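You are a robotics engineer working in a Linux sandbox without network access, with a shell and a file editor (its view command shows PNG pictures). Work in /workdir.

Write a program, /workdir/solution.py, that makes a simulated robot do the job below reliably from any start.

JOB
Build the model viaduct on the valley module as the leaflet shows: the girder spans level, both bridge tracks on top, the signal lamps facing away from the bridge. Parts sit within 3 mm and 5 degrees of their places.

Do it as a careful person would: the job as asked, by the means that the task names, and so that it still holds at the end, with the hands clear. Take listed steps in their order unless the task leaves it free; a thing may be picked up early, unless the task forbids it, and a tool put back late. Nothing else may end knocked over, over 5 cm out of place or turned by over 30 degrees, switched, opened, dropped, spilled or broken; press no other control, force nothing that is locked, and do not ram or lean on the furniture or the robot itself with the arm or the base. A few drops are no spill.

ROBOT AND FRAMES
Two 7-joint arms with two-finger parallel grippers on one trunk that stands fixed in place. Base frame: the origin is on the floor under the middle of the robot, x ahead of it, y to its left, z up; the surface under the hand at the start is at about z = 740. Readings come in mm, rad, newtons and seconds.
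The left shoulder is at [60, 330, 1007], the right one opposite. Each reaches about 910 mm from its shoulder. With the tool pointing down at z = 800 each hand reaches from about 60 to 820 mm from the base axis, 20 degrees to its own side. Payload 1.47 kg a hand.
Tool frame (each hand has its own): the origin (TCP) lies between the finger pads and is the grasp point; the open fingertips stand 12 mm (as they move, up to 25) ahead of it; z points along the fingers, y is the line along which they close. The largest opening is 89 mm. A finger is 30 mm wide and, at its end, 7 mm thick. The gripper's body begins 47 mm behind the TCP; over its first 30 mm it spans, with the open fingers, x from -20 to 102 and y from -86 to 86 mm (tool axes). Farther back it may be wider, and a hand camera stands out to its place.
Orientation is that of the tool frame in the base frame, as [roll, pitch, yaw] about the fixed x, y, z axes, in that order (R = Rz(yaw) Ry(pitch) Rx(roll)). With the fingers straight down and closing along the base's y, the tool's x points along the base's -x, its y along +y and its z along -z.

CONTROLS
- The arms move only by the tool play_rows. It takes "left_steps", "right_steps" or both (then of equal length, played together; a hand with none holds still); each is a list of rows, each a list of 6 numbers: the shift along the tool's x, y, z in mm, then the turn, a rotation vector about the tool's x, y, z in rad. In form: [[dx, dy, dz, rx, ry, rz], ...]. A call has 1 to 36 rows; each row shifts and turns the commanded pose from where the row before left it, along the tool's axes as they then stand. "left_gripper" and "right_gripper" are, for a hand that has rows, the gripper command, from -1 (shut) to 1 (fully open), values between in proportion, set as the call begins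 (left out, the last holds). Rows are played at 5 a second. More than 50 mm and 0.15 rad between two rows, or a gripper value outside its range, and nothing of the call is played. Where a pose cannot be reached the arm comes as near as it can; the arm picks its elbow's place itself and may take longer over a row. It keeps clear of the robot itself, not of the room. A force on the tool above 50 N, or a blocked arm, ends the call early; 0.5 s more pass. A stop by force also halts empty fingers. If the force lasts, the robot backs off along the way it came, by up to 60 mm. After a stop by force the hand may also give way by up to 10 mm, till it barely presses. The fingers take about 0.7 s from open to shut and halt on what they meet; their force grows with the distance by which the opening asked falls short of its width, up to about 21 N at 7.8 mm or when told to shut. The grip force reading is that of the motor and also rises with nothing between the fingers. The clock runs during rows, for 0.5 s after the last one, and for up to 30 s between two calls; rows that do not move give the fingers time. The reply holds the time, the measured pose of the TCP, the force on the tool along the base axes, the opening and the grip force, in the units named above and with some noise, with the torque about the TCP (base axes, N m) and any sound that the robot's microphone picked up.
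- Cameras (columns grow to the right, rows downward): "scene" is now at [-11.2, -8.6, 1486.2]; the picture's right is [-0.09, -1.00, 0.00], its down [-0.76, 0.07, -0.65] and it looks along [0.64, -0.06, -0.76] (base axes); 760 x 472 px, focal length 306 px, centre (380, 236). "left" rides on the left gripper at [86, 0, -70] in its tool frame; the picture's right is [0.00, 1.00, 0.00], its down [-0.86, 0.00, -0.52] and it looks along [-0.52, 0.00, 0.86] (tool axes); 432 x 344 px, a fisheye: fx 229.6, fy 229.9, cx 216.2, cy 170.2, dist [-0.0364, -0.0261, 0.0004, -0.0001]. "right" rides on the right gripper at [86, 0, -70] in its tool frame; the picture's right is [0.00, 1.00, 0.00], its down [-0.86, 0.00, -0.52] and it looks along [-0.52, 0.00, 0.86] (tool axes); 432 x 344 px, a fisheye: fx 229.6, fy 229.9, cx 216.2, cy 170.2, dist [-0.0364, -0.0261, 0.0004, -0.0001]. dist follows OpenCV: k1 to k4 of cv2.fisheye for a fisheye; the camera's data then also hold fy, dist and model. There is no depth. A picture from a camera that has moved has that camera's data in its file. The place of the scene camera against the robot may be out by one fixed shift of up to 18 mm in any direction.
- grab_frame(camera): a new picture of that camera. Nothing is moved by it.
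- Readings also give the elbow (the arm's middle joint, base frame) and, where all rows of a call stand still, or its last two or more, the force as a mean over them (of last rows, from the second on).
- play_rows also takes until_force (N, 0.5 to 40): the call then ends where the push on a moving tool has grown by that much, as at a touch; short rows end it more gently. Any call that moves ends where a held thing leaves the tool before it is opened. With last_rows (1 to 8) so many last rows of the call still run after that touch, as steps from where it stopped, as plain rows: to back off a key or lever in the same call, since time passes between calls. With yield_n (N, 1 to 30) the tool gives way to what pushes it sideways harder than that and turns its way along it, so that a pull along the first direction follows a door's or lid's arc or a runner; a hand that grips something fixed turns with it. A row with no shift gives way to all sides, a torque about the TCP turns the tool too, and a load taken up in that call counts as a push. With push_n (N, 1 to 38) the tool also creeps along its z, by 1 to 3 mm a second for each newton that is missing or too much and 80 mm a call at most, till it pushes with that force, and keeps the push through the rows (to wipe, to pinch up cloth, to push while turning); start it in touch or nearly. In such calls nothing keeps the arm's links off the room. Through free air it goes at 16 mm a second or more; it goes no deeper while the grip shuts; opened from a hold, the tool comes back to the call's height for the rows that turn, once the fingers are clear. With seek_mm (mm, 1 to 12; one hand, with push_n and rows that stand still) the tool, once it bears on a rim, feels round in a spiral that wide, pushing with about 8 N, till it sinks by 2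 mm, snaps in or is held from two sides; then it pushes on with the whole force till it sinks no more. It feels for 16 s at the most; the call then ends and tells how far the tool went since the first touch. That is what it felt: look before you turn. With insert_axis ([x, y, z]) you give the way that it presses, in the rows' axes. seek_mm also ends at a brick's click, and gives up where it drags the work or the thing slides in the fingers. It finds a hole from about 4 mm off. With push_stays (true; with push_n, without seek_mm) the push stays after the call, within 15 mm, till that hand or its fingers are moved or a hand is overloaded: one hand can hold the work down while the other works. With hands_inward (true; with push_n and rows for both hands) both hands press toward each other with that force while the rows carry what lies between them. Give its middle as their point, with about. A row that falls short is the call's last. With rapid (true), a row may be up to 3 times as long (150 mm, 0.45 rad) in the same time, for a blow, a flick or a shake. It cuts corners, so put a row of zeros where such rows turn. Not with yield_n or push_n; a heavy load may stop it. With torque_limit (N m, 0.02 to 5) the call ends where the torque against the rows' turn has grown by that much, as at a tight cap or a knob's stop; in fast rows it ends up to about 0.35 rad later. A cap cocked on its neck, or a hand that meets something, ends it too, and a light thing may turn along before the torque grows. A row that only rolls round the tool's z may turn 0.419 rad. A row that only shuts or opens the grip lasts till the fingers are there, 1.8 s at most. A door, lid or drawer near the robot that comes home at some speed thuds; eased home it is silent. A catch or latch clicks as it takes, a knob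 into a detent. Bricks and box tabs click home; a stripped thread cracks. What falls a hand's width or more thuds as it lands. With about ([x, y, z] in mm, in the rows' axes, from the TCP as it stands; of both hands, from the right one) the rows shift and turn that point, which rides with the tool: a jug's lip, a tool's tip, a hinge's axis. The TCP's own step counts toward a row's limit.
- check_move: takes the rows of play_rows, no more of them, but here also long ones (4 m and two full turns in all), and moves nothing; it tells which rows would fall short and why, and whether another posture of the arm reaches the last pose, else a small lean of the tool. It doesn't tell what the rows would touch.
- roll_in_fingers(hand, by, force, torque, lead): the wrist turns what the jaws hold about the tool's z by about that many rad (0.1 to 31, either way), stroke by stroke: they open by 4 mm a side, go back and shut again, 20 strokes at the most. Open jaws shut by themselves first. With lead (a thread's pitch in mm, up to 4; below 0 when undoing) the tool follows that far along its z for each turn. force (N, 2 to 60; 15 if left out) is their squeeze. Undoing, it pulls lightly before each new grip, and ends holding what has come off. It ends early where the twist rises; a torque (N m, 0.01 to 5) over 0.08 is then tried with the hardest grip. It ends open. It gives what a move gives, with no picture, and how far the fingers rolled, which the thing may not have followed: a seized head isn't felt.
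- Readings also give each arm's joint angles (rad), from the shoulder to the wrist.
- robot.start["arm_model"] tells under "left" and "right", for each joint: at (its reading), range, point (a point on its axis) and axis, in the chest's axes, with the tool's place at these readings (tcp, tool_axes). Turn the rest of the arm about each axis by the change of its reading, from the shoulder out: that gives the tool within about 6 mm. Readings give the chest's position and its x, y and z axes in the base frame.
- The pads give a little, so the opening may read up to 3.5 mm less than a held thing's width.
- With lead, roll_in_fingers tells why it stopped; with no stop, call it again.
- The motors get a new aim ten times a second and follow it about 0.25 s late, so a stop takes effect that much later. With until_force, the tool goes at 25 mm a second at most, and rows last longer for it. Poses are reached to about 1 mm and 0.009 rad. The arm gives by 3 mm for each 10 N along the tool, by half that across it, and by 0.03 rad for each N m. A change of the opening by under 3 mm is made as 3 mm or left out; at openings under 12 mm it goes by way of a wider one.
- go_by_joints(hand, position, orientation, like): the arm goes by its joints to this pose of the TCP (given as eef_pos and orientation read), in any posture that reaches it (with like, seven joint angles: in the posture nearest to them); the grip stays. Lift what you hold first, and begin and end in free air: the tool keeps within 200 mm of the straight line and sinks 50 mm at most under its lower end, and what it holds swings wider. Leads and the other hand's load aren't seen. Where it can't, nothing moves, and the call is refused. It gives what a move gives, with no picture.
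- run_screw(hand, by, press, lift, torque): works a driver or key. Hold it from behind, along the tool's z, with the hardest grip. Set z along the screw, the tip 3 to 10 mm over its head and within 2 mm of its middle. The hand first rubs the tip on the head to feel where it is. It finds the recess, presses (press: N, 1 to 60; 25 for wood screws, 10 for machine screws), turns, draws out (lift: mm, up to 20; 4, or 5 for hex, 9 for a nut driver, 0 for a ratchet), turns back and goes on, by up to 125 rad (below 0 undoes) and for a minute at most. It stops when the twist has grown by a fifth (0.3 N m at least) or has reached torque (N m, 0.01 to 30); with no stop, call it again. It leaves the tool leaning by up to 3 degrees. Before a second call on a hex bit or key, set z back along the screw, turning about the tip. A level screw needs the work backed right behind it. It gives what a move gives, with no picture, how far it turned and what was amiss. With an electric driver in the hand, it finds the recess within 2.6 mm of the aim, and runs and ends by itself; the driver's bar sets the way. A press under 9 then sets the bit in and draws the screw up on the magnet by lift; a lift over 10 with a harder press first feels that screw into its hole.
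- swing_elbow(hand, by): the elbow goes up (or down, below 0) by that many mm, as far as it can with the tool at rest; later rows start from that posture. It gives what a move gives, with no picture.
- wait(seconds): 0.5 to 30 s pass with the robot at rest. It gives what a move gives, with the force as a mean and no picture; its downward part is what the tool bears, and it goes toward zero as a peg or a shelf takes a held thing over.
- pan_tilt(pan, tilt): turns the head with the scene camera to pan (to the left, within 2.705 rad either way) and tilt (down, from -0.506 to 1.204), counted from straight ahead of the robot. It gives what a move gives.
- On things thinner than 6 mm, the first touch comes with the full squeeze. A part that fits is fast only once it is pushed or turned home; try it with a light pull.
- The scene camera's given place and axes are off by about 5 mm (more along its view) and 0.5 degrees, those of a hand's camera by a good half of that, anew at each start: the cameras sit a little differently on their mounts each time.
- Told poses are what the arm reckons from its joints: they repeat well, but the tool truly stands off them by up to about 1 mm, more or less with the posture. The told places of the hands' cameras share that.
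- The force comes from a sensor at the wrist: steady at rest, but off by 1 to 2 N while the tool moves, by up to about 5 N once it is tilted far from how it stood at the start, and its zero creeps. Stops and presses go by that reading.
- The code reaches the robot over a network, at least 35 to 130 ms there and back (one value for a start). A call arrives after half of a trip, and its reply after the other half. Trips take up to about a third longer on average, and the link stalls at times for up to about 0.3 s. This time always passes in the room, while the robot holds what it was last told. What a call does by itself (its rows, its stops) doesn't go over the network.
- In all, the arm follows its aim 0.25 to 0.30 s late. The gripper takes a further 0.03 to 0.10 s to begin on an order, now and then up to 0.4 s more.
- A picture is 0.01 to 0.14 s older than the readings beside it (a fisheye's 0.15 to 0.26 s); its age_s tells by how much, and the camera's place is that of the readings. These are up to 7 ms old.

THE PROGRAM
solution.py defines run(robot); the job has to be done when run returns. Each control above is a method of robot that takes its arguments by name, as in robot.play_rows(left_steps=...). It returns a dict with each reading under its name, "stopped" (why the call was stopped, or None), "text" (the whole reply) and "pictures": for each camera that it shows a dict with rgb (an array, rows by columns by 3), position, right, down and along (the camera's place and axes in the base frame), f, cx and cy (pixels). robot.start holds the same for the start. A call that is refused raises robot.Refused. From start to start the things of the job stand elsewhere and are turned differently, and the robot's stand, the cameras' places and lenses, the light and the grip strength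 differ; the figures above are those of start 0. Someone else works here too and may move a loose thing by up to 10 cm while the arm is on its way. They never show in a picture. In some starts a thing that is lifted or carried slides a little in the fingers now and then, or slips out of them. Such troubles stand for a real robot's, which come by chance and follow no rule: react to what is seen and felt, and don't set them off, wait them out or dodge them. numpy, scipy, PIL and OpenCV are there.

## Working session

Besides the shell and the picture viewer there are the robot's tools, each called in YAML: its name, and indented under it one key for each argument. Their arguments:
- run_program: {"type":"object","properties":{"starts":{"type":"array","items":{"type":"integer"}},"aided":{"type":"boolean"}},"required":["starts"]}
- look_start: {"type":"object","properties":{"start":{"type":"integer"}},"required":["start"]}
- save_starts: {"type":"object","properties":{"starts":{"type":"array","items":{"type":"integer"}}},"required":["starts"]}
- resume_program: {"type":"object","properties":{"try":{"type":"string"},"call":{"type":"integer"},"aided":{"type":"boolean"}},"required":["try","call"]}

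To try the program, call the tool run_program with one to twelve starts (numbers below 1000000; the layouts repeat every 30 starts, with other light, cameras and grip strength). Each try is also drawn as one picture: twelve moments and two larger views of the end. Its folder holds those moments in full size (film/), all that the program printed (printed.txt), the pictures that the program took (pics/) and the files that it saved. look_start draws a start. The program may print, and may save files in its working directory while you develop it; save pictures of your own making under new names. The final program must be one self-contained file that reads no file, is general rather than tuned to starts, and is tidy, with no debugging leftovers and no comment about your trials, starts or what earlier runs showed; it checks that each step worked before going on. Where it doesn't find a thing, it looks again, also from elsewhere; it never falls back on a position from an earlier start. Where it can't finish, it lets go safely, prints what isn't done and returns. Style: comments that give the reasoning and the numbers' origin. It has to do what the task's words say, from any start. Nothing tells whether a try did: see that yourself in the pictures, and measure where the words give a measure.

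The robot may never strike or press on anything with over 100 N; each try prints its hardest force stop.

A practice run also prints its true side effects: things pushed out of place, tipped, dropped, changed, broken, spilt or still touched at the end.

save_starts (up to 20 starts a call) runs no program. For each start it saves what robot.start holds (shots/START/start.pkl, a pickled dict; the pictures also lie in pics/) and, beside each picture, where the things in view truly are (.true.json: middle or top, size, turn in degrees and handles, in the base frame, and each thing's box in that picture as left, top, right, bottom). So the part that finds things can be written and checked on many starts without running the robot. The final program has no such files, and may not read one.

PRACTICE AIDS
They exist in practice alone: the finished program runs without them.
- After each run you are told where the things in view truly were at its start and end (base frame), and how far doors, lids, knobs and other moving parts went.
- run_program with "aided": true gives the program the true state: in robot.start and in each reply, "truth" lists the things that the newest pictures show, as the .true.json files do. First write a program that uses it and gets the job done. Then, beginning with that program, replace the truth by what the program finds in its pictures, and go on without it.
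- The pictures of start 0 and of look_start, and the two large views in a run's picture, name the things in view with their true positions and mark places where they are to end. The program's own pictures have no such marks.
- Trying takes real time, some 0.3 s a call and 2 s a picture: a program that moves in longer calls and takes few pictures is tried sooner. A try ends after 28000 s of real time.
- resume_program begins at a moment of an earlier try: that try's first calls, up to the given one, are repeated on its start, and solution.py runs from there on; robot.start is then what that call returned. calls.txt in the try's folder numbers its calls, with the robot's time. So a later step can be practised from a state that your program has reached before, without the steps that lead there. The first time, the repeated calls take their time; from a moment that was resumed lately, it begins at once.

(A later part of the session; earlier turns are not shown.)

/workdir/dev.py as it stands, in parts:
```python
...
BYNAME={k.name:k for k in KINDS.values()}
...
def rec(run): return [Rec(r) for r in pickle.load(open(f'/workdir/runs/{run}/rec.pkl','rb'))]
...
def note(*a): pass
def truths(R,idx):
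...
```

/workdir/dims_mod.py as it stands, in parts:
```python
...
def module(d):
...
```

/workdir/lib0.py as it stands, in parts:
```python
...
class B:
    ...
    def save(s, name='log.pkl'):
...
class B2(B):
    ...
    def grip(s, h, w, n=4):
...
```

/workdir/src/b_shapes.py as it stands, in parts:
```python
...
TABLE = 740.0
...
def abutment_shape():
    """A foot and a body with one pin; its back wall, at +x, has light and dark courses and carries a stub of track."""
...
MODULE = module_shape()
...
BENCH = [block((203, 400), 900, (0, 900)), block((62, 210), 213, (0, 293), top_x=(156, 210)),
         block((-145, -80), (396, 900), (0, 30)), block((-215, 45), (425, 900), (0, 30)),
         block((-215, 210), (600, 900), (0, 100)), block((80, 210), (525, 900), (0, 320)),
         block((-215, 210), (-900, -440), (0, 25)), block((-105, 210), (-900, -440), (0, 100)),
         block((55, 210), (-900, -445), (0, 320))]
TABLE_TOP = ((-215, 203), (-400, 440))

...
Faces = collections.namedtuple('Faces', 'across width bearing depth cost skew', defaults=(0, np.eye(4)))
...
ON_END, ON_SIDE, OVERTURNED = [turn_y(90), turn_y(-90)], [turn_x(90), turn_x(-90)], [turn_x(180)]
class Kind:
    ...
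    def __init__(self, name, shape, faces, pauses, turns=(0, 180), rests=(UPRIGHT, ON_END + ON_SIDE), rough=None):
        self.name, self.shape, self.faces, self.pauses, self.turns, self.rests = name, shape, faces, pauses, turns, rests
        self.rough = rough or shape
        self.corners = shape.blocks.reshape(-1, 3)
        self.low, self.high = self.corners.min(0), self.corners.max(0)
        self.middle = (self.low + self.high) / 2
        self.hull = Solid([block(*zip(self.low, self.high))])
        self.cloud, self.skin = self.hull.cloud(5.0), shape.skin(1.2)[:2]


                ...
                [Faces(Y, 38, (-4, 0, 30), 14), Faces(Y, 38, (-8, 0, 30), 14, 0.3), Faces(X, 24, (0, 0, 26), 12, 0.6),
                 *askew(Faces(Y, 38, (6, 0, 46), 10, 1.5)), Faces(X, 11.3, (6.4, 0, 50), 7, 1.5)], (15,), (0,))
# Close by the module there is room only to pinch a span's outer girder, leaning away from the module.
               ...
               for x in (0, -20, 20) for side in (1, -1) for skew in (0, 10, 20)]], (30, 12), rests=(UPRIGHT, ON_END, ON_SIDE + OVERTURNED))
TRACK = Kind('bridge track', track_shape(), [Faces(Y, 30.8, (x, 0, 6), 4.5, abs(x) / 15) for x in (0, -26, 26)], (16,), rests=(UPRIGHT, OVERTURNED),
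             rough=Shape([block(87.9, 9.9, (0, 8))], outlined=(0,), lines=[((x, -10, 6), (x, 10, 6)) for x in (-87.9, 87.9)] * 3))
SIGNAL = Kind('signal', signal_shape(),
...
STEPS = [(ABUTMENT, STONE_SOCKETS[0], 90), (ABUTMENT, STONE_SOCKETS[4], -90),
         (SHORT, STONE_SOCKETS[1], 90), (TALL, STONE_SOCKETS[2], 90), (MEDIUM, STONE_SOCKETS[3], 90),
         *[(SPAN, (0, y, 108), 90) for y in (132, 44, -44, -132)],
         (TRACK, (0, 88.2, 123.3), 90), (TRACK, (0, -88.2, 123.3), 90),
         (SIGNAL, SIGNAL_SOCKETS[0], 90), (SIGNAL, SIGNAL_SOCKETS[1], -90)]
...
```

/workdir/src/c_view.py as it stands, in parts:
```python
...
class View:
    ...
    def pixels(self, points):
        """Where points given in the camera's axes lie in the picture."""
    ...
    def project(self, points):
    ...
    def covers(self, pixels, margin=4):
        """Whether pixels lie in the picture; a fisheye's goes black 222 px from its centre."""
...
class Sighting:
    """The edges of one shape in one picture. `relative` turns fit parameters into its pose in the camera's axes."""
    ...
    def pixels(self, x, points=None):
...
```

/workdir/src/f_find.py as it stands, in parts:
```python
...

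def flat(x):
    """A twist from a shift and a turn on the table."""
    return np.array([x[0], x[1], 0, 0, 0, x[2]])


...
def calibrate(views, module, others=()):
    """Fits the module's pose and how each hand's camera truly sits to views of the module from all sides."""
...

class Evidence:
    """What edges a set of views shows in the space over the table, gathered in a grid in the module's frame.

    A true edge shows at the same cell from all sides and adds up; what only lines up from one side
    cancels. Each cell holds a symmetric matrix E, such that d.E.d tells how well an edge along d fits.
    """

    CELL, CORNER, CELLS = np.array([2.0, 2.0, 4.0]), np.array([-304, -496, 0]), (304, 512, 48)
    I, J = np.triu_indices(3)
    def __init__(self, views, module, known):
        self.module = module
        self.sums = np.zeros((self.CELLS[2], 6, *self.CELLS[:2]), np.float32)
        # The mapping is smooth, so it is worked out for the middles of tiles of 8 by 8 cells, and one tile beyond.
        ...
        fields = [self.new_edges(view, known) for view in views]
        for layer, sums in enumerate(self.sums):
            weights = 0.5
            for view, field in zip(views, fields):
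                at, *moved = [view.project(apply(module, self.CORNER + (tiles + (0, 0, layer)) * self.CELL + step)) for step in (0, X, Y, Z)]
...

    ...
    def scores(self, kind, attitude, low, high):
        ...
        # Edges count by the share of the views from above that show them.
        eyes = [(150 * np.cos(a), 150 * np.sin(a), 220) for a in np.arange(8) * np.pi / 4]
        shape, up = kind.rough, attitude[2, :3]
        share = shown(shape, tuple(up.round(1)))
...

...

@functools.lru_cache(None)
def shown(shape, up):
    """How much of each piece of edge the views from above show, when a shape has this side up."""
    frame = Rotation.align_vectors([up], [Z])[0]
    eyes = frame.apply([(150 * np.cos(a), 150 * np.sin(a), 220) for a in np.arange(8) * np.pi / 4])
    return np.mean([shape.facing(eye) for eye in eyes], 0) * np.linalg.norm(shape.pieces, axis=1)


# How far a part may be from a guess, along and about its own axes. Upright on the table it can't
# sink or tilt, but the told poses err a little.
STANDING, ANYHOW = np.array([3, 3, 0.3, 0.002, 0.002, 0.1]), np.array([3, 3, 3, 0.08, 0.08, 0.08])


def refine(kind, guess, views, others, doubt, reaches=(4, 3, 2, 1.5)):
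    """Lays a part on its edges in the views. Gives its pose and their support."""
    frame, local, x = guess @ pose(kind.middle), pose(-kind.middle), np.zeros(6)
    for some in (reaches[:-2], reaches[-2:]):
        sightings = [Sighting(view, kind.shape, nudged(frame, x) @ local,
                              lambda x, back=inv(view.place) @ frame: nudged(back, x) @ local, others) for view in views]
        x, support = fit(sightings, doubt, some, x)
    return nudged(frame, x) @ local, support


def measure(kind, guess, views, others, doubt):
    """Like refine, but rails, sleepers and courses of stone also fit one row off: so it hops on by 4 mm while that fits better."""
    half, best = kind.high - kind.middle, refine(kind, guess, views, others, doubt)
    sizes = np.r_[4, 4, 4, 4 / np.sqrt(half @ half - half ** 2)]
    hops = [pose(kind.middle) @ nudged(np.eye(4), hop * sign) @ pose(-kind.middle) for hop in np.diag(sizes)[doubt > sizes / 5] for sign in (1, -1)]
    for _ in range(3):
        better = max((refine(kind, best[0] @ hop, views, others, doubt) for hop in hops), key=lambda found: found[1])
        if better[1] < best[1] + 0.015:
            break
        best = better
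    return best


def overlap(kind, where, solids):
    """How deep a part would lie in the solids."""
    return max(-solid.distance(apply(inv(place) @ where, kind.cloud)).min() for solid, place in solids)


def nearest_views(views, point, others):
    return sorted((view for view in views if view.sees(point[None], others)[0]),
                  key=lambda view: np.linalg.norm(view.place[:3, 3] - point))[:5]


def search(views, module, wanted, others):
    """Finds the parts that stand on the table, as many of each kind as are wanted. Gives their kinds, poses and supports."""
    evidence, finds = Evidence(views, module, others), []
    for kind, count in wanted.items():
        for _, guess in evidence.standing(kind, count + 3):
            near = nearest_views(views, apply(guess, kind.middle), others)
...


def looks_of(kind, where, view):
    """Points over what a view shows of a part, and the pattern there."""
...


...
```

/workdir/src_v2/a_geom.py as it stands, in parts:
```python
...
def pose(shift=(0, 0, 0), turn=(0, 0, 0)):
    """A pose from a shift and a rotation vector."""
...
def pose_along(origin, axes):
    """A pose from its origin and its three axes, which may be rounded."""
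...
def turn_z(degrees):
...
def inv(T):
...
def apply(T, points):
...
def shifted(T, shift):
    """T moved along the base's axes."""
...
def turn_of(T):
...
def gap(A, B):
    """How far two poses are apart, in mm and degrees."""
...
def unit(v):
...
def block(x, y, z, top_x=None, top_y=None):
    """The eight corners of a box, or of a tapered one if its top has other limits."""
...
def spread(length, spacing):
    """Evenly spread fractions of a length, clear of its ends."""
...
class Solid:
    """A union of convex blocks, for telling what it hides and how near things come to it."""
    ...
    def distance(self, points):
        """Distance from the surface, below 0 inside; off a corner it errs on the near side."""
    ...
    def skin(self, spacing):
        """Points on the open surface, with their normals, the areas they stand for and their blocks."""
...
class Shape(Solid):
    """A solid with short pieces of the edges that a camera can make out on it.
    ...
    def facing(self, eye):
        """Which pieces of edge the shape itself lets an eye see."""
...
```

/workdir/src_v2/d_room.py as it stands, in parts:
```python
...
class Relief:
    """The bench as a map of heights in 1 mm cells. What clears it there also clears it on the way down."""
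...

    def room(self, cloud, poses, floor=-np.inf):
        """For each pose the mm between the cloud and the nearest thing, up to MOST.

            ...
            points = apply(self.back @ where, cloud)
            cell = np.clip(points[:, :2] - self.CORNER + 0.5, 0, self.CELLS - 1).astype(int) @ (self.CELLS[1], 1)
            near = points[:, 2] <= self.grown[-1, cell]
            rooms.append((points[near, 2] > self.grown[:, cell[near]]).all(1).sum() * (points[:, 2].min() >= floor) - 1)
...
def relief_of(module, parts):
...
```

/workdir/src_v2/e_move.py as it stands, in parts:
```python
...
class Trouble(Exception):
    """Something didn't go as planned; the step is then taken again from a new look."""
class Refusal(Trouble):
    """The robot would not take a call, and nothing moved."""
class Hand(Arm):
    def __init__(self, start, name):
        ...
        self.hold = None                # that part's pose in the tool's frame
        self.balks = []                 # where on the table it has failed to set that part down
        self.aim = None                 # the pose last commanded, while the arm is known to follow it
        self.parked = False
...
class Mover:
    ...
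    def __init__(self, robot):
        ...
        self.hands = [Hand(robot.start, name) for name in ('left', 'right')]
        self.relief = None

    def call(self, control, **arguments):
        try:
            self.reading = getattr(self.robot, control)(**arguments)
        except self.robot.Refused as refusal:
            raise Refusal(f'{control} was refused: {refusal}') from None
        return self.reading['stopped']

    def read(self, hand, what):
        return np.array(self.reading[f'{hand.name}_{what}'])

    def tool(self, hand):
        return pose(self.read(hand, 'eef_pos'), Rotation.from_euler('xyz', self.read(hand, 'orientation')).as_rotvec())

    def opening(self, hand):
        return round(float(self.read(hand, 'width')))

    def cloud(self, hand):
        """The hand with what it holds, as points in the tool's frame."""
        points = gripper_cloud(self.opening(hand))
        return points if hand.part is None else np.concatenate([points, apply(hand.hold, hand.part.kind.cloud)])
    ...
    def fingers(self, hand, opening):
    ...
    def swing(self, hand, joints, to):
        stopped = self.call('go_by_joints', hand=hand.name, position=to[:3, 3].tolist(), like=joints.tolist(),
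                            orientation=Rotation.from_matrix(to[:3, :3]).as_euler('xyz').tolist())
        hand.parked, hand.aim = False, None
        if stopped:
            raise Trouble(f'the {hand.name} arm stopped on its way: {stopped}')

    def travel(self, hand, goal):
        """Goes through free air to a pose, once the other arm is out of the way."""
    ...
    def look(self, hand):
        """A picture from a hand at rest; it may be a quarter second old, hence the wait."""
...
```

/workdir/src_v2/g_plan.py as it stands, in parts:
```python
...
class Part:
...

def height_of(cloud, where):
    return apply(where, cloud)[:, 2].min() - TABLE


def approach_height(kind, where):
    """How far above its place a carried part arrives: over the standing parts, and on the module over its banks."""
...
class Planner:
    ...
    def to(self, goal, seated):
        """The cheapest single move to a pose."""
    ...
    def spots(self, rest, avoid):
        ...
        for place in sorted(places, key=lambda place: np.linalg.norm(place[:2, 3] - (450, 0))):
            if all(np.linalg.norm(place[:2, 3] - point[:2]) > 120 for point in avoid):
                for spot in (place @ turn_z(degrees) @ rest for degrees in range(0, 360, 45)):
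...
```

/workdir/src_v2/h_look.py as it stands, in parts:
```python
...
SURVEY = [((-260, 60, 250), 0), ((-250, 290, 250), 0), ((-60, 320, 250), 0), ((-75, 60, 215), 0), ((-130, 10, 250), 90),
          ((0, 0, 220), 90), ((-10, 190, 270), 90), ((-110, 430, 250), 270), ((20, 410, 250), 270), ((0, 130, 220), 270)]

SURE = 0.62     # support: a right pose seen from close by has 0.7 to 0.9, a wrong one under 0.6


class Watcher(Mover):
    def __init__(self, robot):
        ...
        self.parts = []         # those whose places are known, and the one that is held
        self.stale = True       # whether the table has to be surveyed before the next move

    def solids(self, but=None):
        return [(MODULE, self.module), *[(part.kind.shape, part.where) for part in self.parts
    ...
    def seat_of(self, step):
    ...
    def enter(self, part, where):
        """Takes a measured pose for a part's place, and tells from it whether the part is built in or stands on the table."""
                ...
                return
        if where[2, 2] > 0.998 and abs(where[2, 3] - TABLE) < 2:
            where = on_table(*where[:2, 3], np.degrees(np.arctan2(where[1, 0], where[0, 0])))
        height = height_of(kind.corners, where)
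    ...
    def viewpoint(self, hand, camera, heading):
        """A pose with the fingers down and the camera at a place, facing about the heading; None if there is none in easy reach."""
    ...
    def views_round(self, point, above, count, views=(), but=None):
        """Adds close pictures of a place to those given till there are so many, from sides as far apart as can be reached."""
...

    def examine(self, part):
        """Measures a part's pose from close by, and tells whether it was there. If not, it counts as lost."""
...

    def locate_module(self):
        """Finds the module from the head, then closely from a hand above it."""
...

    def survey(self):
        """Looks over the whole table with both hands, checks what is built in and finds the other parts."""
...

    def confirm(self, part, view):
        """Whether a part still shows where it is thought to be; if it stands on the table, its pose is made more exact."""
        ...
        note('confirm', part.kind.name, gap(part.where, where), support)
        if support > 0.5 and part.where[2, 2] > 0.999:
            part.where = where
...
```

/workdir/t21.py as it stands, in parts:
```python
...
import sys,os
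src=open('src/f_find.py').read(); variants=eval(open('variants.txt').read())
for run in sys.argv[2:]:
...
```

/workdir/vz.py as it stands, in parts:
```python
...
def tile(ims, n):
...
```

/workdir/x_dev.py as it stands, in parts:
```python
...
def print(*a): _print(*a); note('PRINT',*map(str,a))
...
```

```bash
cd /workdir && python3 - <<'E'
p='src/b_shapes.py'; s=open(p).read()
s=s.replace("rough=Shape([block(87.9, 9.9, (0, 8))], outlined=(0,), lines=[((x, -10, 6), (x, 10, 6)) for x in (-87.9, 87.9)] * 3))","rough=Shape([block(87.9, 12.7, (3, 7))], outlined=(0,)))")
s=s.replace("Faces(X, 11.3, (6.4, 0, 50), 7, 1.5)], (15,), (0,))","Faces(X, 11.3, (6.4, 0, 50), 7, 1.5)], (15,), (0,),\n                rough=Shape(abutment_shape().blocks[:3], sharp=(0, 1, 2), spacing=3.0))")
open(p,'w').write(s)
p='src/f_find.py'; s=open(p).read()
s=s.replace("Evidence(views, module, others), []","Evidence(views, module, []), []").replace("count + 3)","count + 7)")
s=s.replace("""        eyes = [(150 * np.cos(a), 150 * np.sin(a), 220) for a in np.arange(8) * np.pi / 4]
        shape, up""","        shape, up")
open(p,'w').write(s)
E
cat > t22.py <<'E'
exec(open('/workdir/dev.py').read())
import sys,os
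CASES=[('017_start2',65),('017_start5',60),('017_start6',82),('019_start13',49)]
def case(run,i0):
    R=rec(run); idx=range(i0,i0+20); V=[R[i]['view'] for i in idx]; M=R[i0]['module']
    built=[(BYNAME[a],c) for a,c,b in R[i0]['parts'] if b]; oth=[(MODULE,M)]+[(k.shape,w) for k,w in built]
    M,_=calibrate(V,M,oth[1:]); oth[0]=(MODULE,M)
    wanted=collections.Counter(k for k,_,_ in STEPS)-collections.Counter(k for k,_ in built)
    F=search(V,M,wanted,oth); wanted-=collections.Counter(k for k,_,_ in F)
    T=[t for t in truths(R,idx) if t['tilt']>3]
    print(run,'missing',[k.name for k in wanted.elements()],'weak',[(k.name,round(s,2)) for k,_,s in F if s<0.6],'truth',[(t['name'],t['centre']-M[:3,3],t['tilt']) for t in T])
    return V,M,oth+[(k.shape,w) for k,w,s in F if s>=0.6],wanted,T
if __name__=='__main__':
  ims=[]
  for run,i0 in CASES:
    V,M,known,wanted,T=case(run,i0); E=Evidence(V,M,known)
    S=(E.sums**2*np.where(E.I==E.J,1,2)[:,None,None]).sum(1)
    rel=Relief(M,[*known[:1],(Solid(BENCH),M)]); x,y=[E.CORNER[a]+2*np.arange(E.CELLS[a]) for a in (0,1)]
    H=rel.grown[2].reshape(rel.CELLS)[np.ix_(np.clip(x-rel.CORNER[0],0,519),y-rel.CORNER[1])]
    S*=(np.arange(48)[:,None,None]*4>np.maximum(H,2))*((x>-215)[:,None]&(y>-400)&(y<440))
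    a=cv2.applyColorMap(np.clip(S.max(0)*500,0,255).astype(np.uint8),2)[...,::-1].copy()
    Bm=cv2.blur((np.clip(S-0.1,0,None)).sum(0),(15,15)); b=cv2.applyColorMap((Bm/Bm.max()*255).astype(np.uint8),2)[...,::-1].copy()
    for t in T:
        c=((t['centre']-M[:3,3]-E.CORNER)/2).astype(int)
        for m in (a,b): cv2.circle(m,(int(c[1]),int(c[0])),30,(255,255,255),1)
    ims+=[a[::-1,::-1][40:-35],b[::-1,::-1][40:-35]]
  vz.save('a',vz.tile([np.ascontiguousarray(m) for m in ims],2))
E
OMP_NUM_THREADS=1 python3 -W ignore t22.py
```

```text
017_start2 missing ['girder span'] weak [] truth [('girder span', array([ -72.2, -241.1,   14. ]), 90)]
017_start5 missing ['medium pier'] weak [('bridge track', np.float64(0.57))] truth [('medium stone pier', array([-141.6,  146.6,   16. ]), 97)]
017_start6 missing [] weak [] truth [('tall stone pier', array([-0.6,  7.2, 65. ]), 9), ('medium stone pier', array([ -0.6, -57.8,  39. ]), 125)]
019_start13 missing ['abutment'] weak [] truth [('stone abutment', array([   5.9, -104.8,   50. ]), 113)]
```

View /workdir/v/a.png

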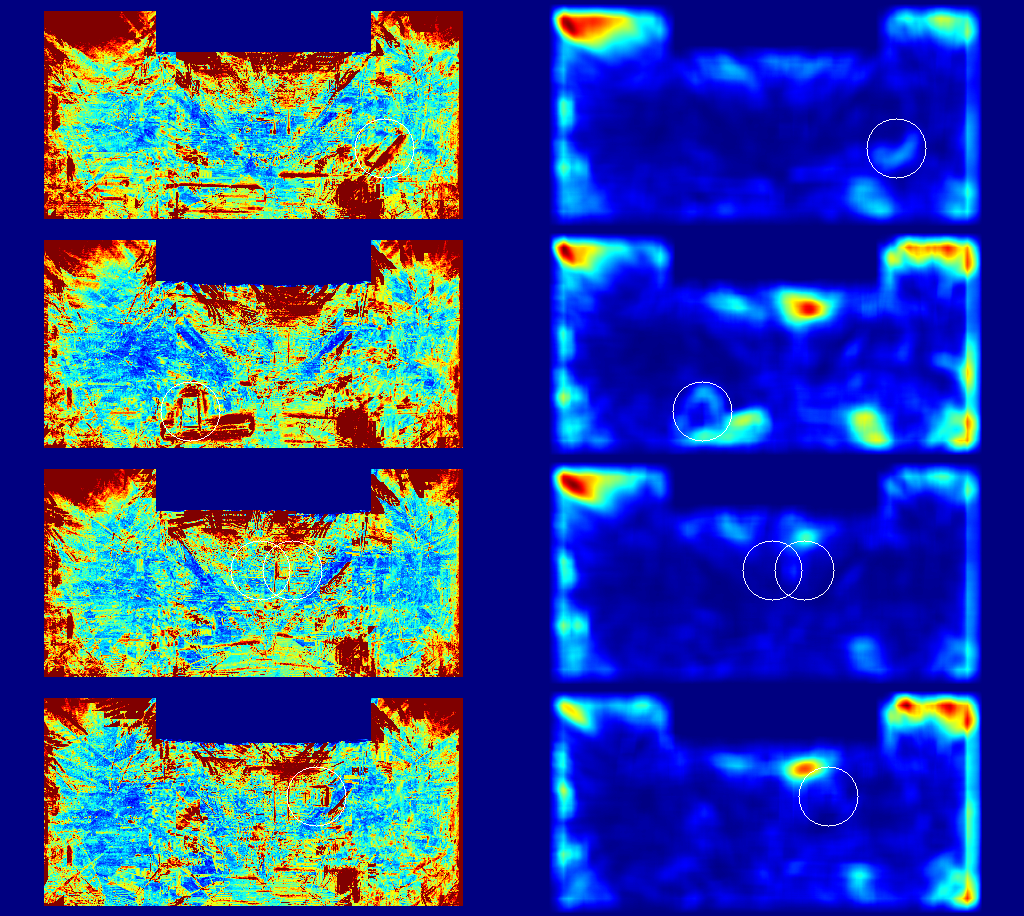

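```bash
cd /workdir && python3 - <<'E'
s=open('t22.py').read()
s=s.replace("""    S*=(np.arange(48)[:,None,None]*4>np.maximum(H,2))*""","""    z=np.arange(48)[:,None,None]*4-np.maximum(H,2); S*=(z>0)*(z<38)*(np.maximum(H,2)<140)*((x<52)[:,None]|(abs(y)>215))*(x<190)[:,None]*""")
s=s.replace("Bm=cv2.blur((np.clip(S-0.1,0,None)).sum(0),(15,15))","Bm=cv2.blur((S**2).sum(0),(15,15))**.5").replace("S.max(0)*500","S.max(0)*600")
s=s.replace("V,M,known,wanted,T=case(run,i0);","V,M,known,wanted,T=case(run,i0); known=[k for k in known if not any(np.linalg.norm(k[1][:2,3]-t['centre'][:2])<40 and k[0] is KINDS[t['name']].shape for t in T)];")
open('t22.py','w').write(s)
p='src/f_find.py'; s=open(p).read()
s=s.replace("weights = 0.5\n","weights = 2.0\n")
open(p,'w').write(s)
E
OMP_NUM_THREADS=1 python3 -W ignore t22.py >/dev/null
```

```text
(no output)
```

View /workdir/v/a.png

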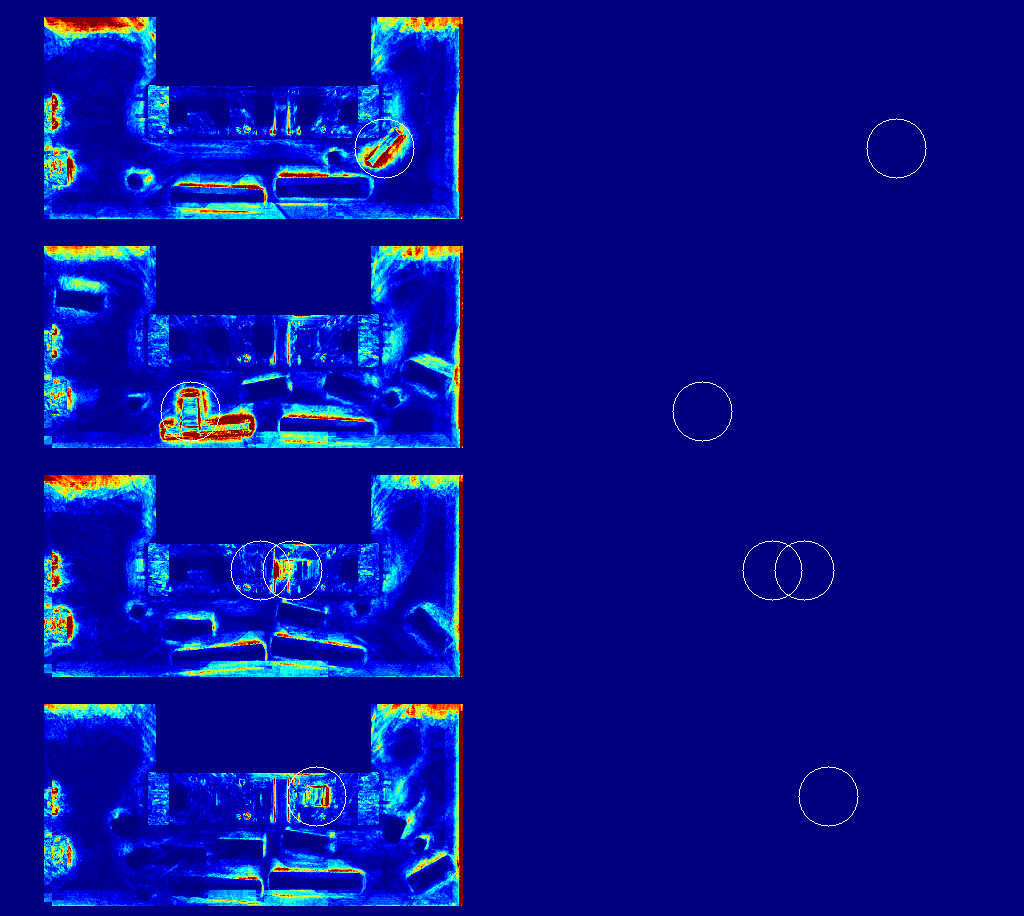

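```bash
cd /workdir && python3 - <<'E'
p='src/f_find.py'; s=open(p).read()
old=s[s.index('class Evidence'):s.index('# How far a part may be from a guess')]
new='''@functools.lru_cache(None)
def shown(shape, up):
    """A hundred pieces of the edges that views from above show best, when a shape has this side up."""
    eyes = Rotation.align_vectors([up], [Z])[0].apply([(150 * np.cos(a), 150 * np.sin(a), 220) for a in np.arange(8) * np.pi / 4])
    share = np.mean([shape.facing(eye) for eye in eyes], 0) * np.linalg.norm(shape.pieces, axis=1)
    picks = np.searchsorted(np.cumsum(share), spread(100, 1) * share.sum())
    return shape.points[picks], unit(shape.pieces[picks])


def edge_field(view, known):
    """A picture's edges as vectors of twice their angle and up to 1 long, with those of the known solids wiped out."""
    field = -((view.slopes[0] + 1j * view.slopes[1]) ** 2).sum(2)
    field /= np.abs(field) + (5 * view.grain) ** 2
    field = np.dstack([field.real, field.imag]).astype(np.float32)
    for solid, where in known:
        edges = Sighting(view, solid, where, lambda _: inv(view.place) @ where, [other for other in known if other[1] is not where])
        ends = [edges.pixels(None, edges.points + edges.pieces * side) for side in (-0.5, 0.5)]
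        cv2.polylines(field, np.rint(np.stack(ends, 1)).astype(np.int32), False, 0, 5)
        if solid is not MODULE:
            for corners in view.project(apply(where, solid.blocks)):
                cv2.fillConvexPoly(field, cv2.convexHull(np.rint(corners).astype(np.int32)), 0)
    return field


def peaks(scores, apart, count):
    """The highest cells of a map, more than so many cells apart."""
    found = np.argwhere(scores >= cv2.dilate(scores, np.ones((2 * apart + 1,) * 2)))
    return found[np.argsort(-scores[tuple(found.T)])[:count]]


class Evidence:
    """What edges a set of views shows in the space over the table, gathered in a grid in the module's frame.

    A true edge shows at the same cell from all sides and adds up; what only lines up from one side
    cancels. Each cell holds half of a symmetric matrix E: d.E.d tells how well an edge along d fits.
    """

    CELL, CORNER, CELLS = np.array([2.0, 2.0, 4.0]), np.array([-304, -496, 0]), (304, 512, 48)
    I, J = np.triu_indices(3)
    TWICE = np.where(I == J, 1, 2)

    def __init__(self, views, module, known=()):
        self.module = module
        self.sums = np.zeros((6, self.CELLS[2], *self.CELLS[:2]), np.float32)
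        # The mapping is smooth, so it is worked out for the middles of tiles of 8 by 8 cells, and one tile beyond.
        tiles = np.stack(np.meshgrid(*[np.arange(-4.5, n + 8, 8) for n in self.CELLS[:2]], 0, indexing='ij'), -1)[:, :, 0]
        fields = [edge_field(view, known) for view in views]
        for layer in range(self.CELLS[2]):
            points, weights = self.CORNER + (tiles + layer * Z) * self.CELL, 2.0     # one or two views alone prove little
            for view, field in zip(views, fields):
                at, *moved = [view.project(apply(module, points + step)) for step in (0, X, Y, Z)]
                ways = ((np.array(moved) - at) @ (1, 1j))[:, 1:-1, 1:-1]
                # A view counts in full where it resolves 1.25 mm and not at all beyond 2.5 mm.
                scale = (np.abs(ways) ** 2).sum(0) / 2 + 1e-6
                weight = np.clip(np.sqrt(scale) * 2.5 - 1, 0, 1) * view.covers(at[1:-1, 1:-1], 12)
                edges = cv2.split(cv2.remap(field, cv2.resize(at.astype(np.float32), None, fx=8, fy=8)[8:-8, 8:-8], None, cv2.INTER_LINEAR))
                for sums, factor in zip(self.sums[:, layer], (ways[self.I] * ways[self.J] * weight / scale).astype(np.complex64)):
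                    for edge, share in zip(edges, (factor.real, factor.imag)):
                        cv2.accumulateProduct(edge, share.repeat(8, 0).repeat(8, 1), sums)
                weights = weights + weight
            self.sums[:, layer] /= weights.repeat(8, 0).repeat(8, 1)

    def factors(self, ways):
        """What a cell's six numbers count for edges along these ways. From above, an upright edge shows 0.4 more faintly."""
        return (ways[..., self.I] * ways[..., self.J] * self.TWICE / (1 - 0.4 * ways[..., 2:] ** 2)).astype(np.float32)

    def scores(self, kind, attitude, low, size):
        """How well the edges bear out a part turned so, with its middle in each cell of a box that begins at a point."""
        points, ways = shown(kind.rough, tuple(np.rint(4 * attitude[2, :3]) / 4))
        cells = np.rint((apply(attitude, points - kind.middle) + low - self.CORNER) / self.CELL).astype(int)
        rows, columns, layers = size
        score = np.zeros((layers, rows, columns), np.float32)
        for (i, j, k), factors in zip(cells.clip(0, np.subtract(self.CELLS, size)), self.factors(ways @ attitude[:3, :3].T)):
            for channel in np.flatnonzero(np.abs(factors) > 0.05):
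                score += factors[channel] * self.sums[channel, k:k + layers, i:i + rows, j:j + columns]
        return score.transpose(1, 2, 0)

    def standing(self, kind, count):
        """The upright poses on the table that the edges bear out best."""
        low, size = np.r_[TABLE_TOP[:, 0], kind.middle[2]], (*np.diff(TABLE_TOP)[:, 0] // 2, 1)
        step = np.degrees(3 / np.linalg.norm(kind.high[:2]))
        turns = np.linspace(0, 360 / len(kind.turns), int(360 / len(kind.turns) / step) + 1, endpoint=False)
        scores = np.concatenate([self.scores(kind, turn_z(degrees), low, size) for degrees in turns], 2)
        return [self.module @ pose(low + (i, j, 0) * self.CELL) @ turn_z(turns[scores[i, j].argmax()]) @ pose(-kind.middle)
                for i, j in peaks(scores.max(2), 4, count)]

    def heaps(self, relief, count):
        """The places with the most edges within 40 mm over the known surfaces: each with its middle and its strongest cells."""
        x, y, z = [corner + cell * np.arange(n) for corner, cell, n in zip(self.CORNER, self.CELL, self.CELLS)]
        ground = relief.heights(np.stack(np.meshgrid(x, y, indexing='ij'), -1))
        over = z[:, None, None] - ground
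        inside = [(a > low + 6) & (a < high - 10) for a, (low, high) in zip((x, y), TABLE_TOP)]
        strength = np.einsum('c,czxy,czxy->zxy', self.TWICE.astype(np.float32), self.sums, self.sums) ** 2
        strength *= (over > 2) & (over < 40) & np.outer(*inside)
        found = []
        for i, j in peaks(cv2.blur(strength.sum(0), (15, 15)), 9, count):
            near = np.s_[..., i - 20:i + 21, j - 20:j + 21]
            strongest = np.argsort(-strength[near], axis=None)[:400]
            found.append((np.array([x[i], y[j], np.median(z[strongest // 41 ** 2])]), self.sums[near].reshape(6, -1)[:, strongest]))
        return found

    def frames(self, cells, count):
        """The sets of three square axes along which some cells' edges run best; all parts' edges run so."""
        frames, found = Rotation.random(5000, random_state=1).as_matrix(), []
        scores = ((self.factors(frames.transpose(0, 2, 1)) @ cells).max(1).clip(0) ** 4).sum(1)
        for _ in range(count):
            found.append(pose_along((0, 0, 0), frames[scores.argmax()].T))
            scores[np.abs(frames.transpose(0, 2, 1) @ found[-1][:3, :3]).max(1).min(1) > np.cos(np.radians(16))] = -1
        return found

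    def best_near(self, kind, attitude, middle, reach):
        """The best score of a part turned so with its middle within reach of a point, and its pose in the module's frame."""
        half = np.ceil(reach / self.CELL).astype(int)
        low = np.maximum(middle - half * self.CELL, (*TABLE_TOP[:, 0], 4))
        scores = self.scores(kind, attitude, low, 2 * half + 1)
        return scores.max(), pose(low + np.unravel_index(scores.argmax(), scores.shape) * self.CELL) @ attitude

    def lying(self, kind, heap, count):
        """The poses of any attitude at a heap of edges that these bear out best."""
        middle, cells = heap
        turns = [pose(turn=turn) for turn in Rotation.create_group('O').as_rotvec()]
        turns = [turn for turn in turns if len(kind.turns) == 1 or turn[:3, 0].sum() > 0]
        reach = np.array([0.6 * (kind.high - kind.middle).max() + 12] * 2 + [20])
        tries = [self.best_near(kind, frame @ turn, middle, reach) for frame in self.frames(cells, 3) for turn in turns]
        found = []
        for best in sorted(tries, key=lambda found: -found[0])[:count]:
            for angle in (0.14, 0.14, 0.07, 0.07, 0.035):
                attitude = shifted(best[1], -best[1][:3, 3])
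                best = max([best] + [self.best_near(kind, attitude @ pose(turn=turn), best[1][:3, 3], 4) for turn in np.r_[np.eye(3), -np.eye(3)] * angle],
                           key=lambda found: found[0])
            found.append((best[0], self.module @ best[1] @ pose(-kind.middle)))
        return found


'''
s=s.replace(old,new).replace("for _, guess in evidence.standing","for guess in evidence.standing").replace("Evidence(views, module, []), []","Evidence(views, module), []")
open(p,'w').write(s)
p='src/b_shapes.py'; s=open(p).read()
s=s.replace("TABLE_TOP = ((-215, 203), (-400, 440))","TABLE_TOP = np.array([(-215, 203), (-400, 440)])"); open(p,'w').write(s)
p='src/d_room.py'; s=open(p).read()
s=s.replace('''    def room(self, cloud''','''    def cells(self, points):
        return np.clip(points[..., :2] - self.CORNER + 0.5, 0, self.CELLS - 1).astype(int) @ (self.CELLS[1], 1)

    def heights(self, points):
        """The heights at places in the module's frame."""
        return self.grown[2, self.cells(points)].clip(0)

    def room(self, cloud''').replace("cell = np.clip(points[:, :2] - self.CORNER + 0.5, 0, self.CELLS - 1).astype(int) @ (self.CELLS[1], 1)\n            near","cell = self.cells(points)\n            near")
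open(p,'w').write(s)
E
cat > t23.py <<'E'
exec(open('/workdir/t22.py').read().split("if __name__")[0])
for run,i0 in CASES[int(sys.argv[1])::2]:
    V,M,known,wanted,T=case(run,i0); T=T[-1:]; known=[k for k in known if not any(np.linalg.norm(k[1][:2,3]-t['centre'][:2])<40 and k[0] is KINDS[t['name']].shape for t in T)]
    k=KINDS[T[0]['name']]; t=time.time(); E=Evidence(V,M,known); rel=Relief(M,[*known,(Solid(BENCH),M)]); G=[]
    for n,h in enumerate(E.heaps(rel,14)):
        G+=[(s,w,n) for s,w in E.lying(k,h,3)]
    print(round(time.time()-t),'s')
    for s,w,n in sorted(G,key=lambda g:-g[0])[:7]:
        near=nearest_views(V,apply(w,k.middle),known); w2,sup=measure(k,w,near,known,ANYHOW)
        print(f'  heap {n} {s:.1f} err {np.linalg.norm(apply(w,k.middle)-T[0]["centre"]):.0f} tilt {np.degrees(np.arccos(w[2,2])):.0f} -> {sup:.2f} err {np.linalg.norm(apply(w2,k.middle)-T[0]["centre"]):.0f} tilt {np.degrees(np.arccos(w2[2,2])):.0f} ov {overlap(k,w2,known):.0f}')
E
export OMP_NUM_THREADS=1; (python3 -W ignore t23.py 0 > o0 2>&1 & python3 -W ignore t23.py 1 > o1 2>&1; wait); cat o0 o1 | cut -c1-150
```

```text
017_start2 missing ['girder span'] weak [] truth [('girder span', array([ -72.2, -241.1,   14. ]), 90)]
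8 s
  heap 1 30.5 err 4 tilt 74 -> 0.79 err 1 tilt 90 ov -11
  heap 1 30.0 err 2 tilt 86 -> 0.79 err 1 tilt 90 ov -11
  heap 1 27.8 err 6 tilt 67 -> 0.79 err 1 tilt 90 ov -11
  heap 0 24.7 err 657 tilt 50 -> 0.48 err 660 tilt 50 ov -122
  heap 4 23.2 err 276 tilt 47 -> 0.63 err 279 tilt 43 ov -115
  heap 0 23.2 err 652 tilt 80 -> 0.46 err 653 tilt 101 ov -119
  heap 13 22.9 err 148 tilt 82 -> 0.38 err 144 tilt 95 ov -144
017_start6 missing [] weak [] truth [('tall stone pier', array([-0.6,  7.2, 65. ]), 9), ('medium stone pier', array([ -0.6, -57.8,  39. ]), 125)]
8 s
  heap 2 19.7 err 88 tilt 96 -> 0.38 err 88 tilt 95 ov -11
  heap 7 17.7 err 349 tilt 96 -> 0.44 err 353 tilt 98 ov -98
  heap 0 17.5 err 497 tilt 94 -> 0.44 err 497 tilt 101 ov -110
  heap 0 16.4 err 480 tilt 96 -> 0.46 err 479 tilt 100 ov -95
  heap 2 16.3 err 84 tilt 91 -> 0.45 err 83 tilt 91 ov -14
  heap 2 16.2 err 81 tilt 89 -> 0.49 err 83 tilt 88 ov -17
  heap 0 16.2 err 496 tilt 94 -> 0.41 err 497 tilt 95 ov -109
017_start5 missing ['medium pier'] weak [('bridge track', np.float64(0.57))] truth [('medium stone pier', array([-141.6,  146.6,   16. ]), 97)]
8 s
  heap 3 28.8 err 3 tilt 98 -> 0.75 err 2 tilt 97 ov -50
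  heap 1 27.2 err 2 tilt 96 -> 0.71 err 2 tilt 96 ov -50
  heap 3 26.5 err 3 tilt 97 -> 0.71 err 2 tilt 96 ov -50
  heap 3 22.7 err 11 tilt 80 -> 0.51 err 6 tilt 87 ov -55
  heap 5 22.3 err 11 tilt 81 -> 0.49 err 11 tilt 79 ov -58
  heap 1 21.4 err 12 tilt 78 -> 0.49 err 11 tilt 79 ov -57
  heap 1 20.0 err 12 tilt 76 -> 0.46 err 15 tilt 77 ov -58
019_start13 missing ['abutment'] weak [] truth [('stone abutment', array([   5.9, -104.8,   50. ]), 113)]
9 s
  heap 5 24.3 err 1 tilt 117 -> 0.84 err 2 tilt 113 ov 3
  heap 5 21.6 err 1 tilt 117 -> 0.66 err 2 tilt 112 ov 3
  heap 3 20.6 err 542 tilt 101 -> 0.43 err 541 tilt 99 ov -105
  heap 3 19.7 err 543 tilt 80 -> 0.45 err 543 tilt 87 ov -106
  heap 5 18.8 err 8 tilt 52 -> 0.60 err 3 tilt 69 ov 4
  heap 3 17.7 err 542 tilt 95 -> 0.42 err 542 tilt 95 ov -104
  heap 9 16.9 err 559 tilt 73 -> 0.38 err 559 tilt 77 ov -123
```

```bash
cd /workdir && python3 - <<'E'
p='src/f_find.py'; s=open(p).read()
old=s[s.index('def search(views'):s.index('def looks_of')]
new='''Find = collections.namedtuple('Find', 'support kind where')


def best_of(finds, wanted):
    """One kind fits some edges of another, but the true kind has the better support and takes the place."""
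    found, left = [], collections.Counter(wanted)
    for find in sorted(finds, key=lambda find: -find.support):
        if left[find.kind] and find.support > 0.47 and all(
                max(overlap(a.kind, a.where, [(b.kind.shape, b.where)]) for a, b in ((find, other), (other, find))) < 3
                and np.linalg.norm(apply(find.where, find.kind.middle) - apply(other.where, other.kind.middle)) > 11 for other in found):
            found.append(find)
            left[find.kind] -= 1
    return found


def tested(kind, guess, views, others, doubt):
    """The finds that come of a guess, if some views show it and it doesn't lie inside something."""
    near = nearest_views(views, apply(guess, kind.middle), others)
    if len(near) < 2 or overlap(kind, guess, others) > 8:
        return []
    where, support = refine(kind, guess, near, others, doubt)
    if 0.4 < support < 0.7:
        where, support = measure(kind, where, near, others, doubt)
    return [Find(support, kind, where)] * bool(overlap(kind, where, others) < 4 and height_of(kind.corners, where) > -4)


def search(views, module, wanted, others, seats):
    """Finds as many parts of each kind as are wanted. Gives the finds, and places that may hold more.

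    Most parts stand on the table. Only if some are not plainly there, it tries the empty seats and
    all places with edges that nothing known explains.
    """
    evidence, finds, heaps = Evidence(views, module), [], []
    for kind, count in wanted.items():
        for guess, turn in itertools.product(evidence.standing(kind, count + 7), kind.lookalikes):
            finds += tested(kind, guess @ turn, views, others, STANDING)
    sure = [find for find in best_of(finds, wanted) if find.support > SURE]
    if missing := wanted - collections.Counter(find.kind for find in sure):
        known = others + [(find.kind.shape, find.where) for find in sure]
        evidence, relief = Evidence(views, module, known), Relief(module, [*known, (Solid(BENCH), module)])
        heaps = evidence.heaps(relief, 14)
        for kind in missing:
            guesses = sorted((guess for heap in heaps for guess in evidence.lying(kind, heap, 3)), key=lambda guess: -guess[0])
            # A part lies on something; the edges of other things also line up in mid-air.
            guesses = [guess for _, guess in guesses if relief.room(kind.cloud, guess, floor=6)[0] < 6]
            for guess in guesses[:8 * missing[kind]] + [seat for other, seat in seats if other is kind]:
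                finds += tested(kind, guess, views, known, ANYHOW)
    return best_of(finds, wanted), [apply(module, middle) for middle, _ in heaps]


'''
s=s.replace(old,new)
s=s.replace('''STANDING, ANYHOW = np.array([3, 3, 0.3, 0.002, 0.002, 0.1]), np.array([3, 3, 3, 0.08, 0.08, 0.08])
''','''STANDING, ANYHOW = np.array([3, 3, 0.3, 0.002, 0.002, 0.1]), np.array([3, 3, 3, 0.08, 0.08, 0.08])
SURE = 0.62     # support: a right pose seen from close by has 0.7 to 0.9, a wrong one under 0.6
''')
s=s.replace('''def overlap(kind, where, solids):
    """How deep a part would lie in the solids."""
    return max(-solid.distance(apply(inv(place) @ where, kind.cloud)).min() for solid, place in solids)
''','''def overlap(kind, where, solids):
    """How deep a part would lie in the solids."""
    return max(-solid.distance(apply(inv(place) @ where, kind.skin[0][::9])).min() for solid, place in solids)


def height_of(cloud, where):
    return apply(where, cloud)[:, 2].min() - TABLE
''')
open(p,'w').write(s)

p='src/g_plan.py'; s=open(p).read()
s=s.replace('''def height_of(cloud, where):
    return apply(where, cloud)[:, 2].min() - TABLE


''','').replace("point[:2]) > 120 for","point[:2]) > 150 for")
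open(p,'w').write(s)

p='src/b_shapes.py'; s=open(p).read()
s=s.replace('''        self.hull = Solid(''','''        # From afar it looks much the same when turned round or, if it can lie so, turned over.
        halves = [np.eye(4)] + [turn_z(180)] * (180 not in turns) + OVERTURNED * any(rest[2, 2] < -0.9 for rest in sum(rests, []))
        self.lookalikes = [pose(self.middle) @ half @ pose(-self.middle) for half in halves]
        self.hull = Solid(''')
s=s.replace("abs(x) / 15) for x in (0, -26, 26)]","abs(x) / 15) for x in (0, -26, 26, -52, 52, -72, 72)]")
open(p,'w').write(s)

p='src/h_look.py'; s=open(p).read()
s=s.replace('''
SURE = 0.62     # support: a right pose seen from close by has 0.7 to 0.9, a wrong one under 0.6
''','')
old=s[s.index('    def examine(self'):s.index('    def locate_module')]
new='''    def examine(self, part, least):
        """Measures a part's pose from close by, and gives the pictures. With less than the least support it counts as lost."""
        self.relief = relief_of(self.module, self.parts)
        above = apply(part.where, part.kind.corners)[:, 2].max() - part.middle[2] + 45
        views = []
        for count, enough in ((2, SURE), (4, least)):
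            views = self.views_round(part.middle, above, count, views, part)
            where, support = measure(part.kind, part.where, views, self.solids(but=part), ANYHOW)
            D = inv(part.where @ pose(part.kind.middle)) @ where @ pose(part.kind.middle)
            note('left', D[:3, 3], np.degrees(turn_of(D)), support)
            if len(views) > 1 and support > enough:
                self.enter(part, where)
                return views
        self.parts.remove(part)
        return views

'''
s=s.replace(old,new)
old=s[s.index('    def survey(self'):s.index('    def confirm')]
new='''    def overview(self):
        """Pictures of the whole table from both hands; they also fix the module's pose and the cameras' own errors."""
        if self.module is None:
            self.module = self.locate_module()
        # Until the parts are found, one may stand anywhere on the table.
        self.relief = Relief(self.module, [*self.solids(), (Solid([*BENCH, block(215, 430, (0, 102))]), self.module)])
        views = []
        for hand in self.hands:
            self.fingers(hand, 89)
            for (x, y, z), heading in SURVEY:
                where = self.viewpoint(hand, self.module @ pose((x, y * hand.side, z)), heading * hand.side)
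                if where is not None:
                    self.travel(hand, where)
                    views.append(self.look(hand))
        self.module, support = calibrate(views, self.module, self.solids()[1:])
        note('survey', len(views), self.module[:2, 3], turn_of(self.module)[2], support)
        if support < 0.6:
            self.module = None
            raise Trouble('the module is no longer where it was')
        return views

    def check_built(self, views):
        """Makes sure that what was built in still sits right; what the views leave in doubt is looked at closely."""
        for part in self.parts:
            part.where = self.seat_of(part.step)
        for part in list(self.parts):
            others, step = self.solids(but=part), part.step
            where, support = refine(part.kind, part.where, nearest_views(views, part.middle, others[:1]), others, ANYHOW / 2)
            self.enter(part, where)
            note('built', part.kind.name, gap(self.seat_of(step), where), support, part.step == step)
            if part.step != step or support < 0.5:
                part.where, part.step = self.seat_of(step), step
                views += self.examine(part, 0.54)

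    def open_steps(self):
        return sorted(set(range(len(STEPS))) - {part.step for part in self.parts})

    def missing(self):
        return collections.Counter(kind for kind, _, _ in STEPS) - collections.Counter(part.kind for part in self.parts)

    def survey(self):
        """Checks what is built in and finds the other parts. While any is missing, it looks closely at likely places."""
        self.parts = [part for part in self.parts if part.step is not None]
        views, visited = self.overview(), []
        self.check_built(views)
        for _ in range(4):
            if not self.missing():
                break
            seats = [(STEPS[step][0], self.seat_of(step)) for step in self.open_steps()]
            finds, places = search(views, self.module, self.missing(), self.solids(), seats)
            found = [Part(find.kind, find.where) for find in finds]
            self.parts += found
            for part, find in zip(found, finds):
                note('found', find.kind.name, find.support, find.where[:3, 3], find.where[2, :3])
                if find.support < SURE or not stands(find.where):
                    # No other pose fits better, so less support will do.
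                    views += self.examine(part, 0.51)
            self.relief = relief_of(self.module, self.parts)
            # A part that has just slipped most likely lies near where it was last held.
            places = [place for place in sorted(places, key=lambda place: np.linalg.norm((place - self.last_held)[:2]))
                      if all(np.linalg.norm(place - other) > 50 for other in visited)]
            for place in places[:3] if self.missing() else ():
                note('place', place)
                visited.append(place)
                views += self.views_round(place, 105, 3)
        if self.missing():
            raise Trouble('not found: ' + ', '.join(kind.name for kind in self.missing().elements()))
        self.stale = False

'''
s=s.replace(old,new)
s=s.replace("        self.stale = True       # whether the table has to be surveyed before the next move\n","        self.stale = True       # whether the table has to be surveyed before the next move\n        self.last_held = np.zeros(3)    # where a part was last felt in a hand\n")
s=s.replace("        if where[2, 2] > 0.998 and abs(where[2, 3] - TABLE) < 2:\n","        if stands(where):\n")
s=s.replace('''                    self.stale = True
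                    raise Trouble(f'a {part.kind.name} has been moved')''','''                    self.stale = True
                    view.hand.balks.append(part.middle)
                    raise Trouble(f'another part, the {part.kind.name}, has been moved')''')
s=s.replace("support > 0.5 and part.where[2, 2] > 0.999:","support > 0.5 and stands(part.where):")
open(p,'w').write(s)
p='src/f_find.py'; s=open(p).read()
s=s.replace('''def flat(x):''','''def stands(where):
    """Whether a pose is upright on the table, as nearly as it can be measured."""
    return where[2, 2] > 0.998 and abs(where[2, 3] - TABLE) < 2


def flat(x):''')
open(p,'w').write(s)

p='src/e_move.py'; s=open(p).read()
s=s.replace("        self.balks = []                 # where on the table it has failed to set that part down\n","""        self.looks = None               # how that part showed in the last picture
        self.source = None              # where it was taken from
        self.balks = []                 # where on the table it can't be set down
""")
s=s.replace("""        self.relief = None

    def call(self, control, **arguments):
        try:
            self.reading = getattr(self.robot, control)(**arguments)
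        except self.robot.Refused as refusal:
            raise Refusal(f'{control} was refused: {refusal}') from None
        return self.reading['stopped']
""","""        self.relief = None
        self.last_held = np.zeros(3)    # where a part was last in a hand

    def call(self, control, **arguments):
        \"\"\"Uses one of the robot's controls, and tells why it stopped, if it did.\"\"\"
        try:
            self.reading = getattr(self.robot, control)(**arguments)
        except self.robot.Refused as refusal:
            raise Refusal(f'{control} was refused: {refusal}') from None
        for hand in self.hands:
            if hand.part is not None:
                self.last_held = self.read(hand, 'eef_pos')
                if not self.holds(hand):
                    hand.aim = None
                    raise Trouble(f'the {hand.part.kind.name} slipped out of the fingers')
        return self.reading['stopped']

    def holds(self, hand):
        \"\"\"The pads give, so the opening may read up to 3.5 mm under the part's width.\"\"\"
        return self.read(hand, 'width') > max(1.0, hand.grip.width - 3.6) and 'left the tool' not in (self.reading['stopped'] or '')
""")
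s=s.replace("""        stopped = self.call('go_by_joints', hand=hand.name, position=to[:3, 3].tolist(), like=joints.tolist(),
                            orientation=Rotation.from_matrix(to[:3, :3]).as_euler('xyz').tolist())
        hand.parked, hand.aim = False, None
        if stopped:""","""        hand.parked, hand.aim = False, None
        stopped = self.call('go_by_joints', hand=hand.name, position=to[:3, 3].tolist(), like=joints.tolist(),
                            orientation=Rotation.from_matrix(to[:3, :3]).as_euler('xyz').tolist())
        if stopped:""")
open(p,'w').write(s)
p='src/h_look.py'; s=open(p).read()
s=s.replace("        self.last_held = np.zeros(3)    # where a part was last felt in a hand\n",""); open(p,'w').write(s)
E
grep -n "left the tool\|left the" -r runs/01[6-9]*/notes.txt | cut -c1-220 | head -12; grep -h "width\|opening" runs/019_start16/calls.txt | head -3
```

```text
runs/017_start2/notes.txt:85:PRINT call 286 go_by_joints stopped (right hand): the held thing left the tool; the commanded pose is now the measured one
runs/017_start2/notes.txt:86:PRINT girder span: the right arm stopped on its way: stopped (right hand): the held thing left the tool; the commanded pose is now the measured one | #65 | #66 | #67 | #68 | #69 | #70 | #71 |
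runs/017_start7/notes.txt:106:PRINT call 342 play_rows stopped in row 7 (right hand): the held thing left the tool; the commanded pose is now the measured 
runs/017_start7/notes.txt:107:PRINT girder span: lifting the girder span: stopped in row 7 (right hand): the held thing left the tool; the commanded pose is now the measured one | #77 | #78 | #79 | #80 | #81 | #82 | #83 
runs/017_start7/notes.txt:151:PRINT call 516 go_by_joints stopped (right hand): the held thing left the tool; the commanded pose is now the measured one
runs/019_start16/notes.txt:58:PRINT call 288 play_rows stopped in row 7 (right hand): the held thing left the tool; the commanded pose is now the measured 
runs/019_start16/notes.txt:59:PRINT lifting the girder span: stopped in row 7 (right hand): the held thing left the tool; the commanded pose is now the measured one | #68 | #69 | #70 | #71 | #72 | #73 | #74 | #75 | #76 |
runs/019_start17/notes.txt:30:PRINT call 188 play_rows stopped in row 4 (right hand): the held thing left the tool; the commanded pose is now the measured 
```

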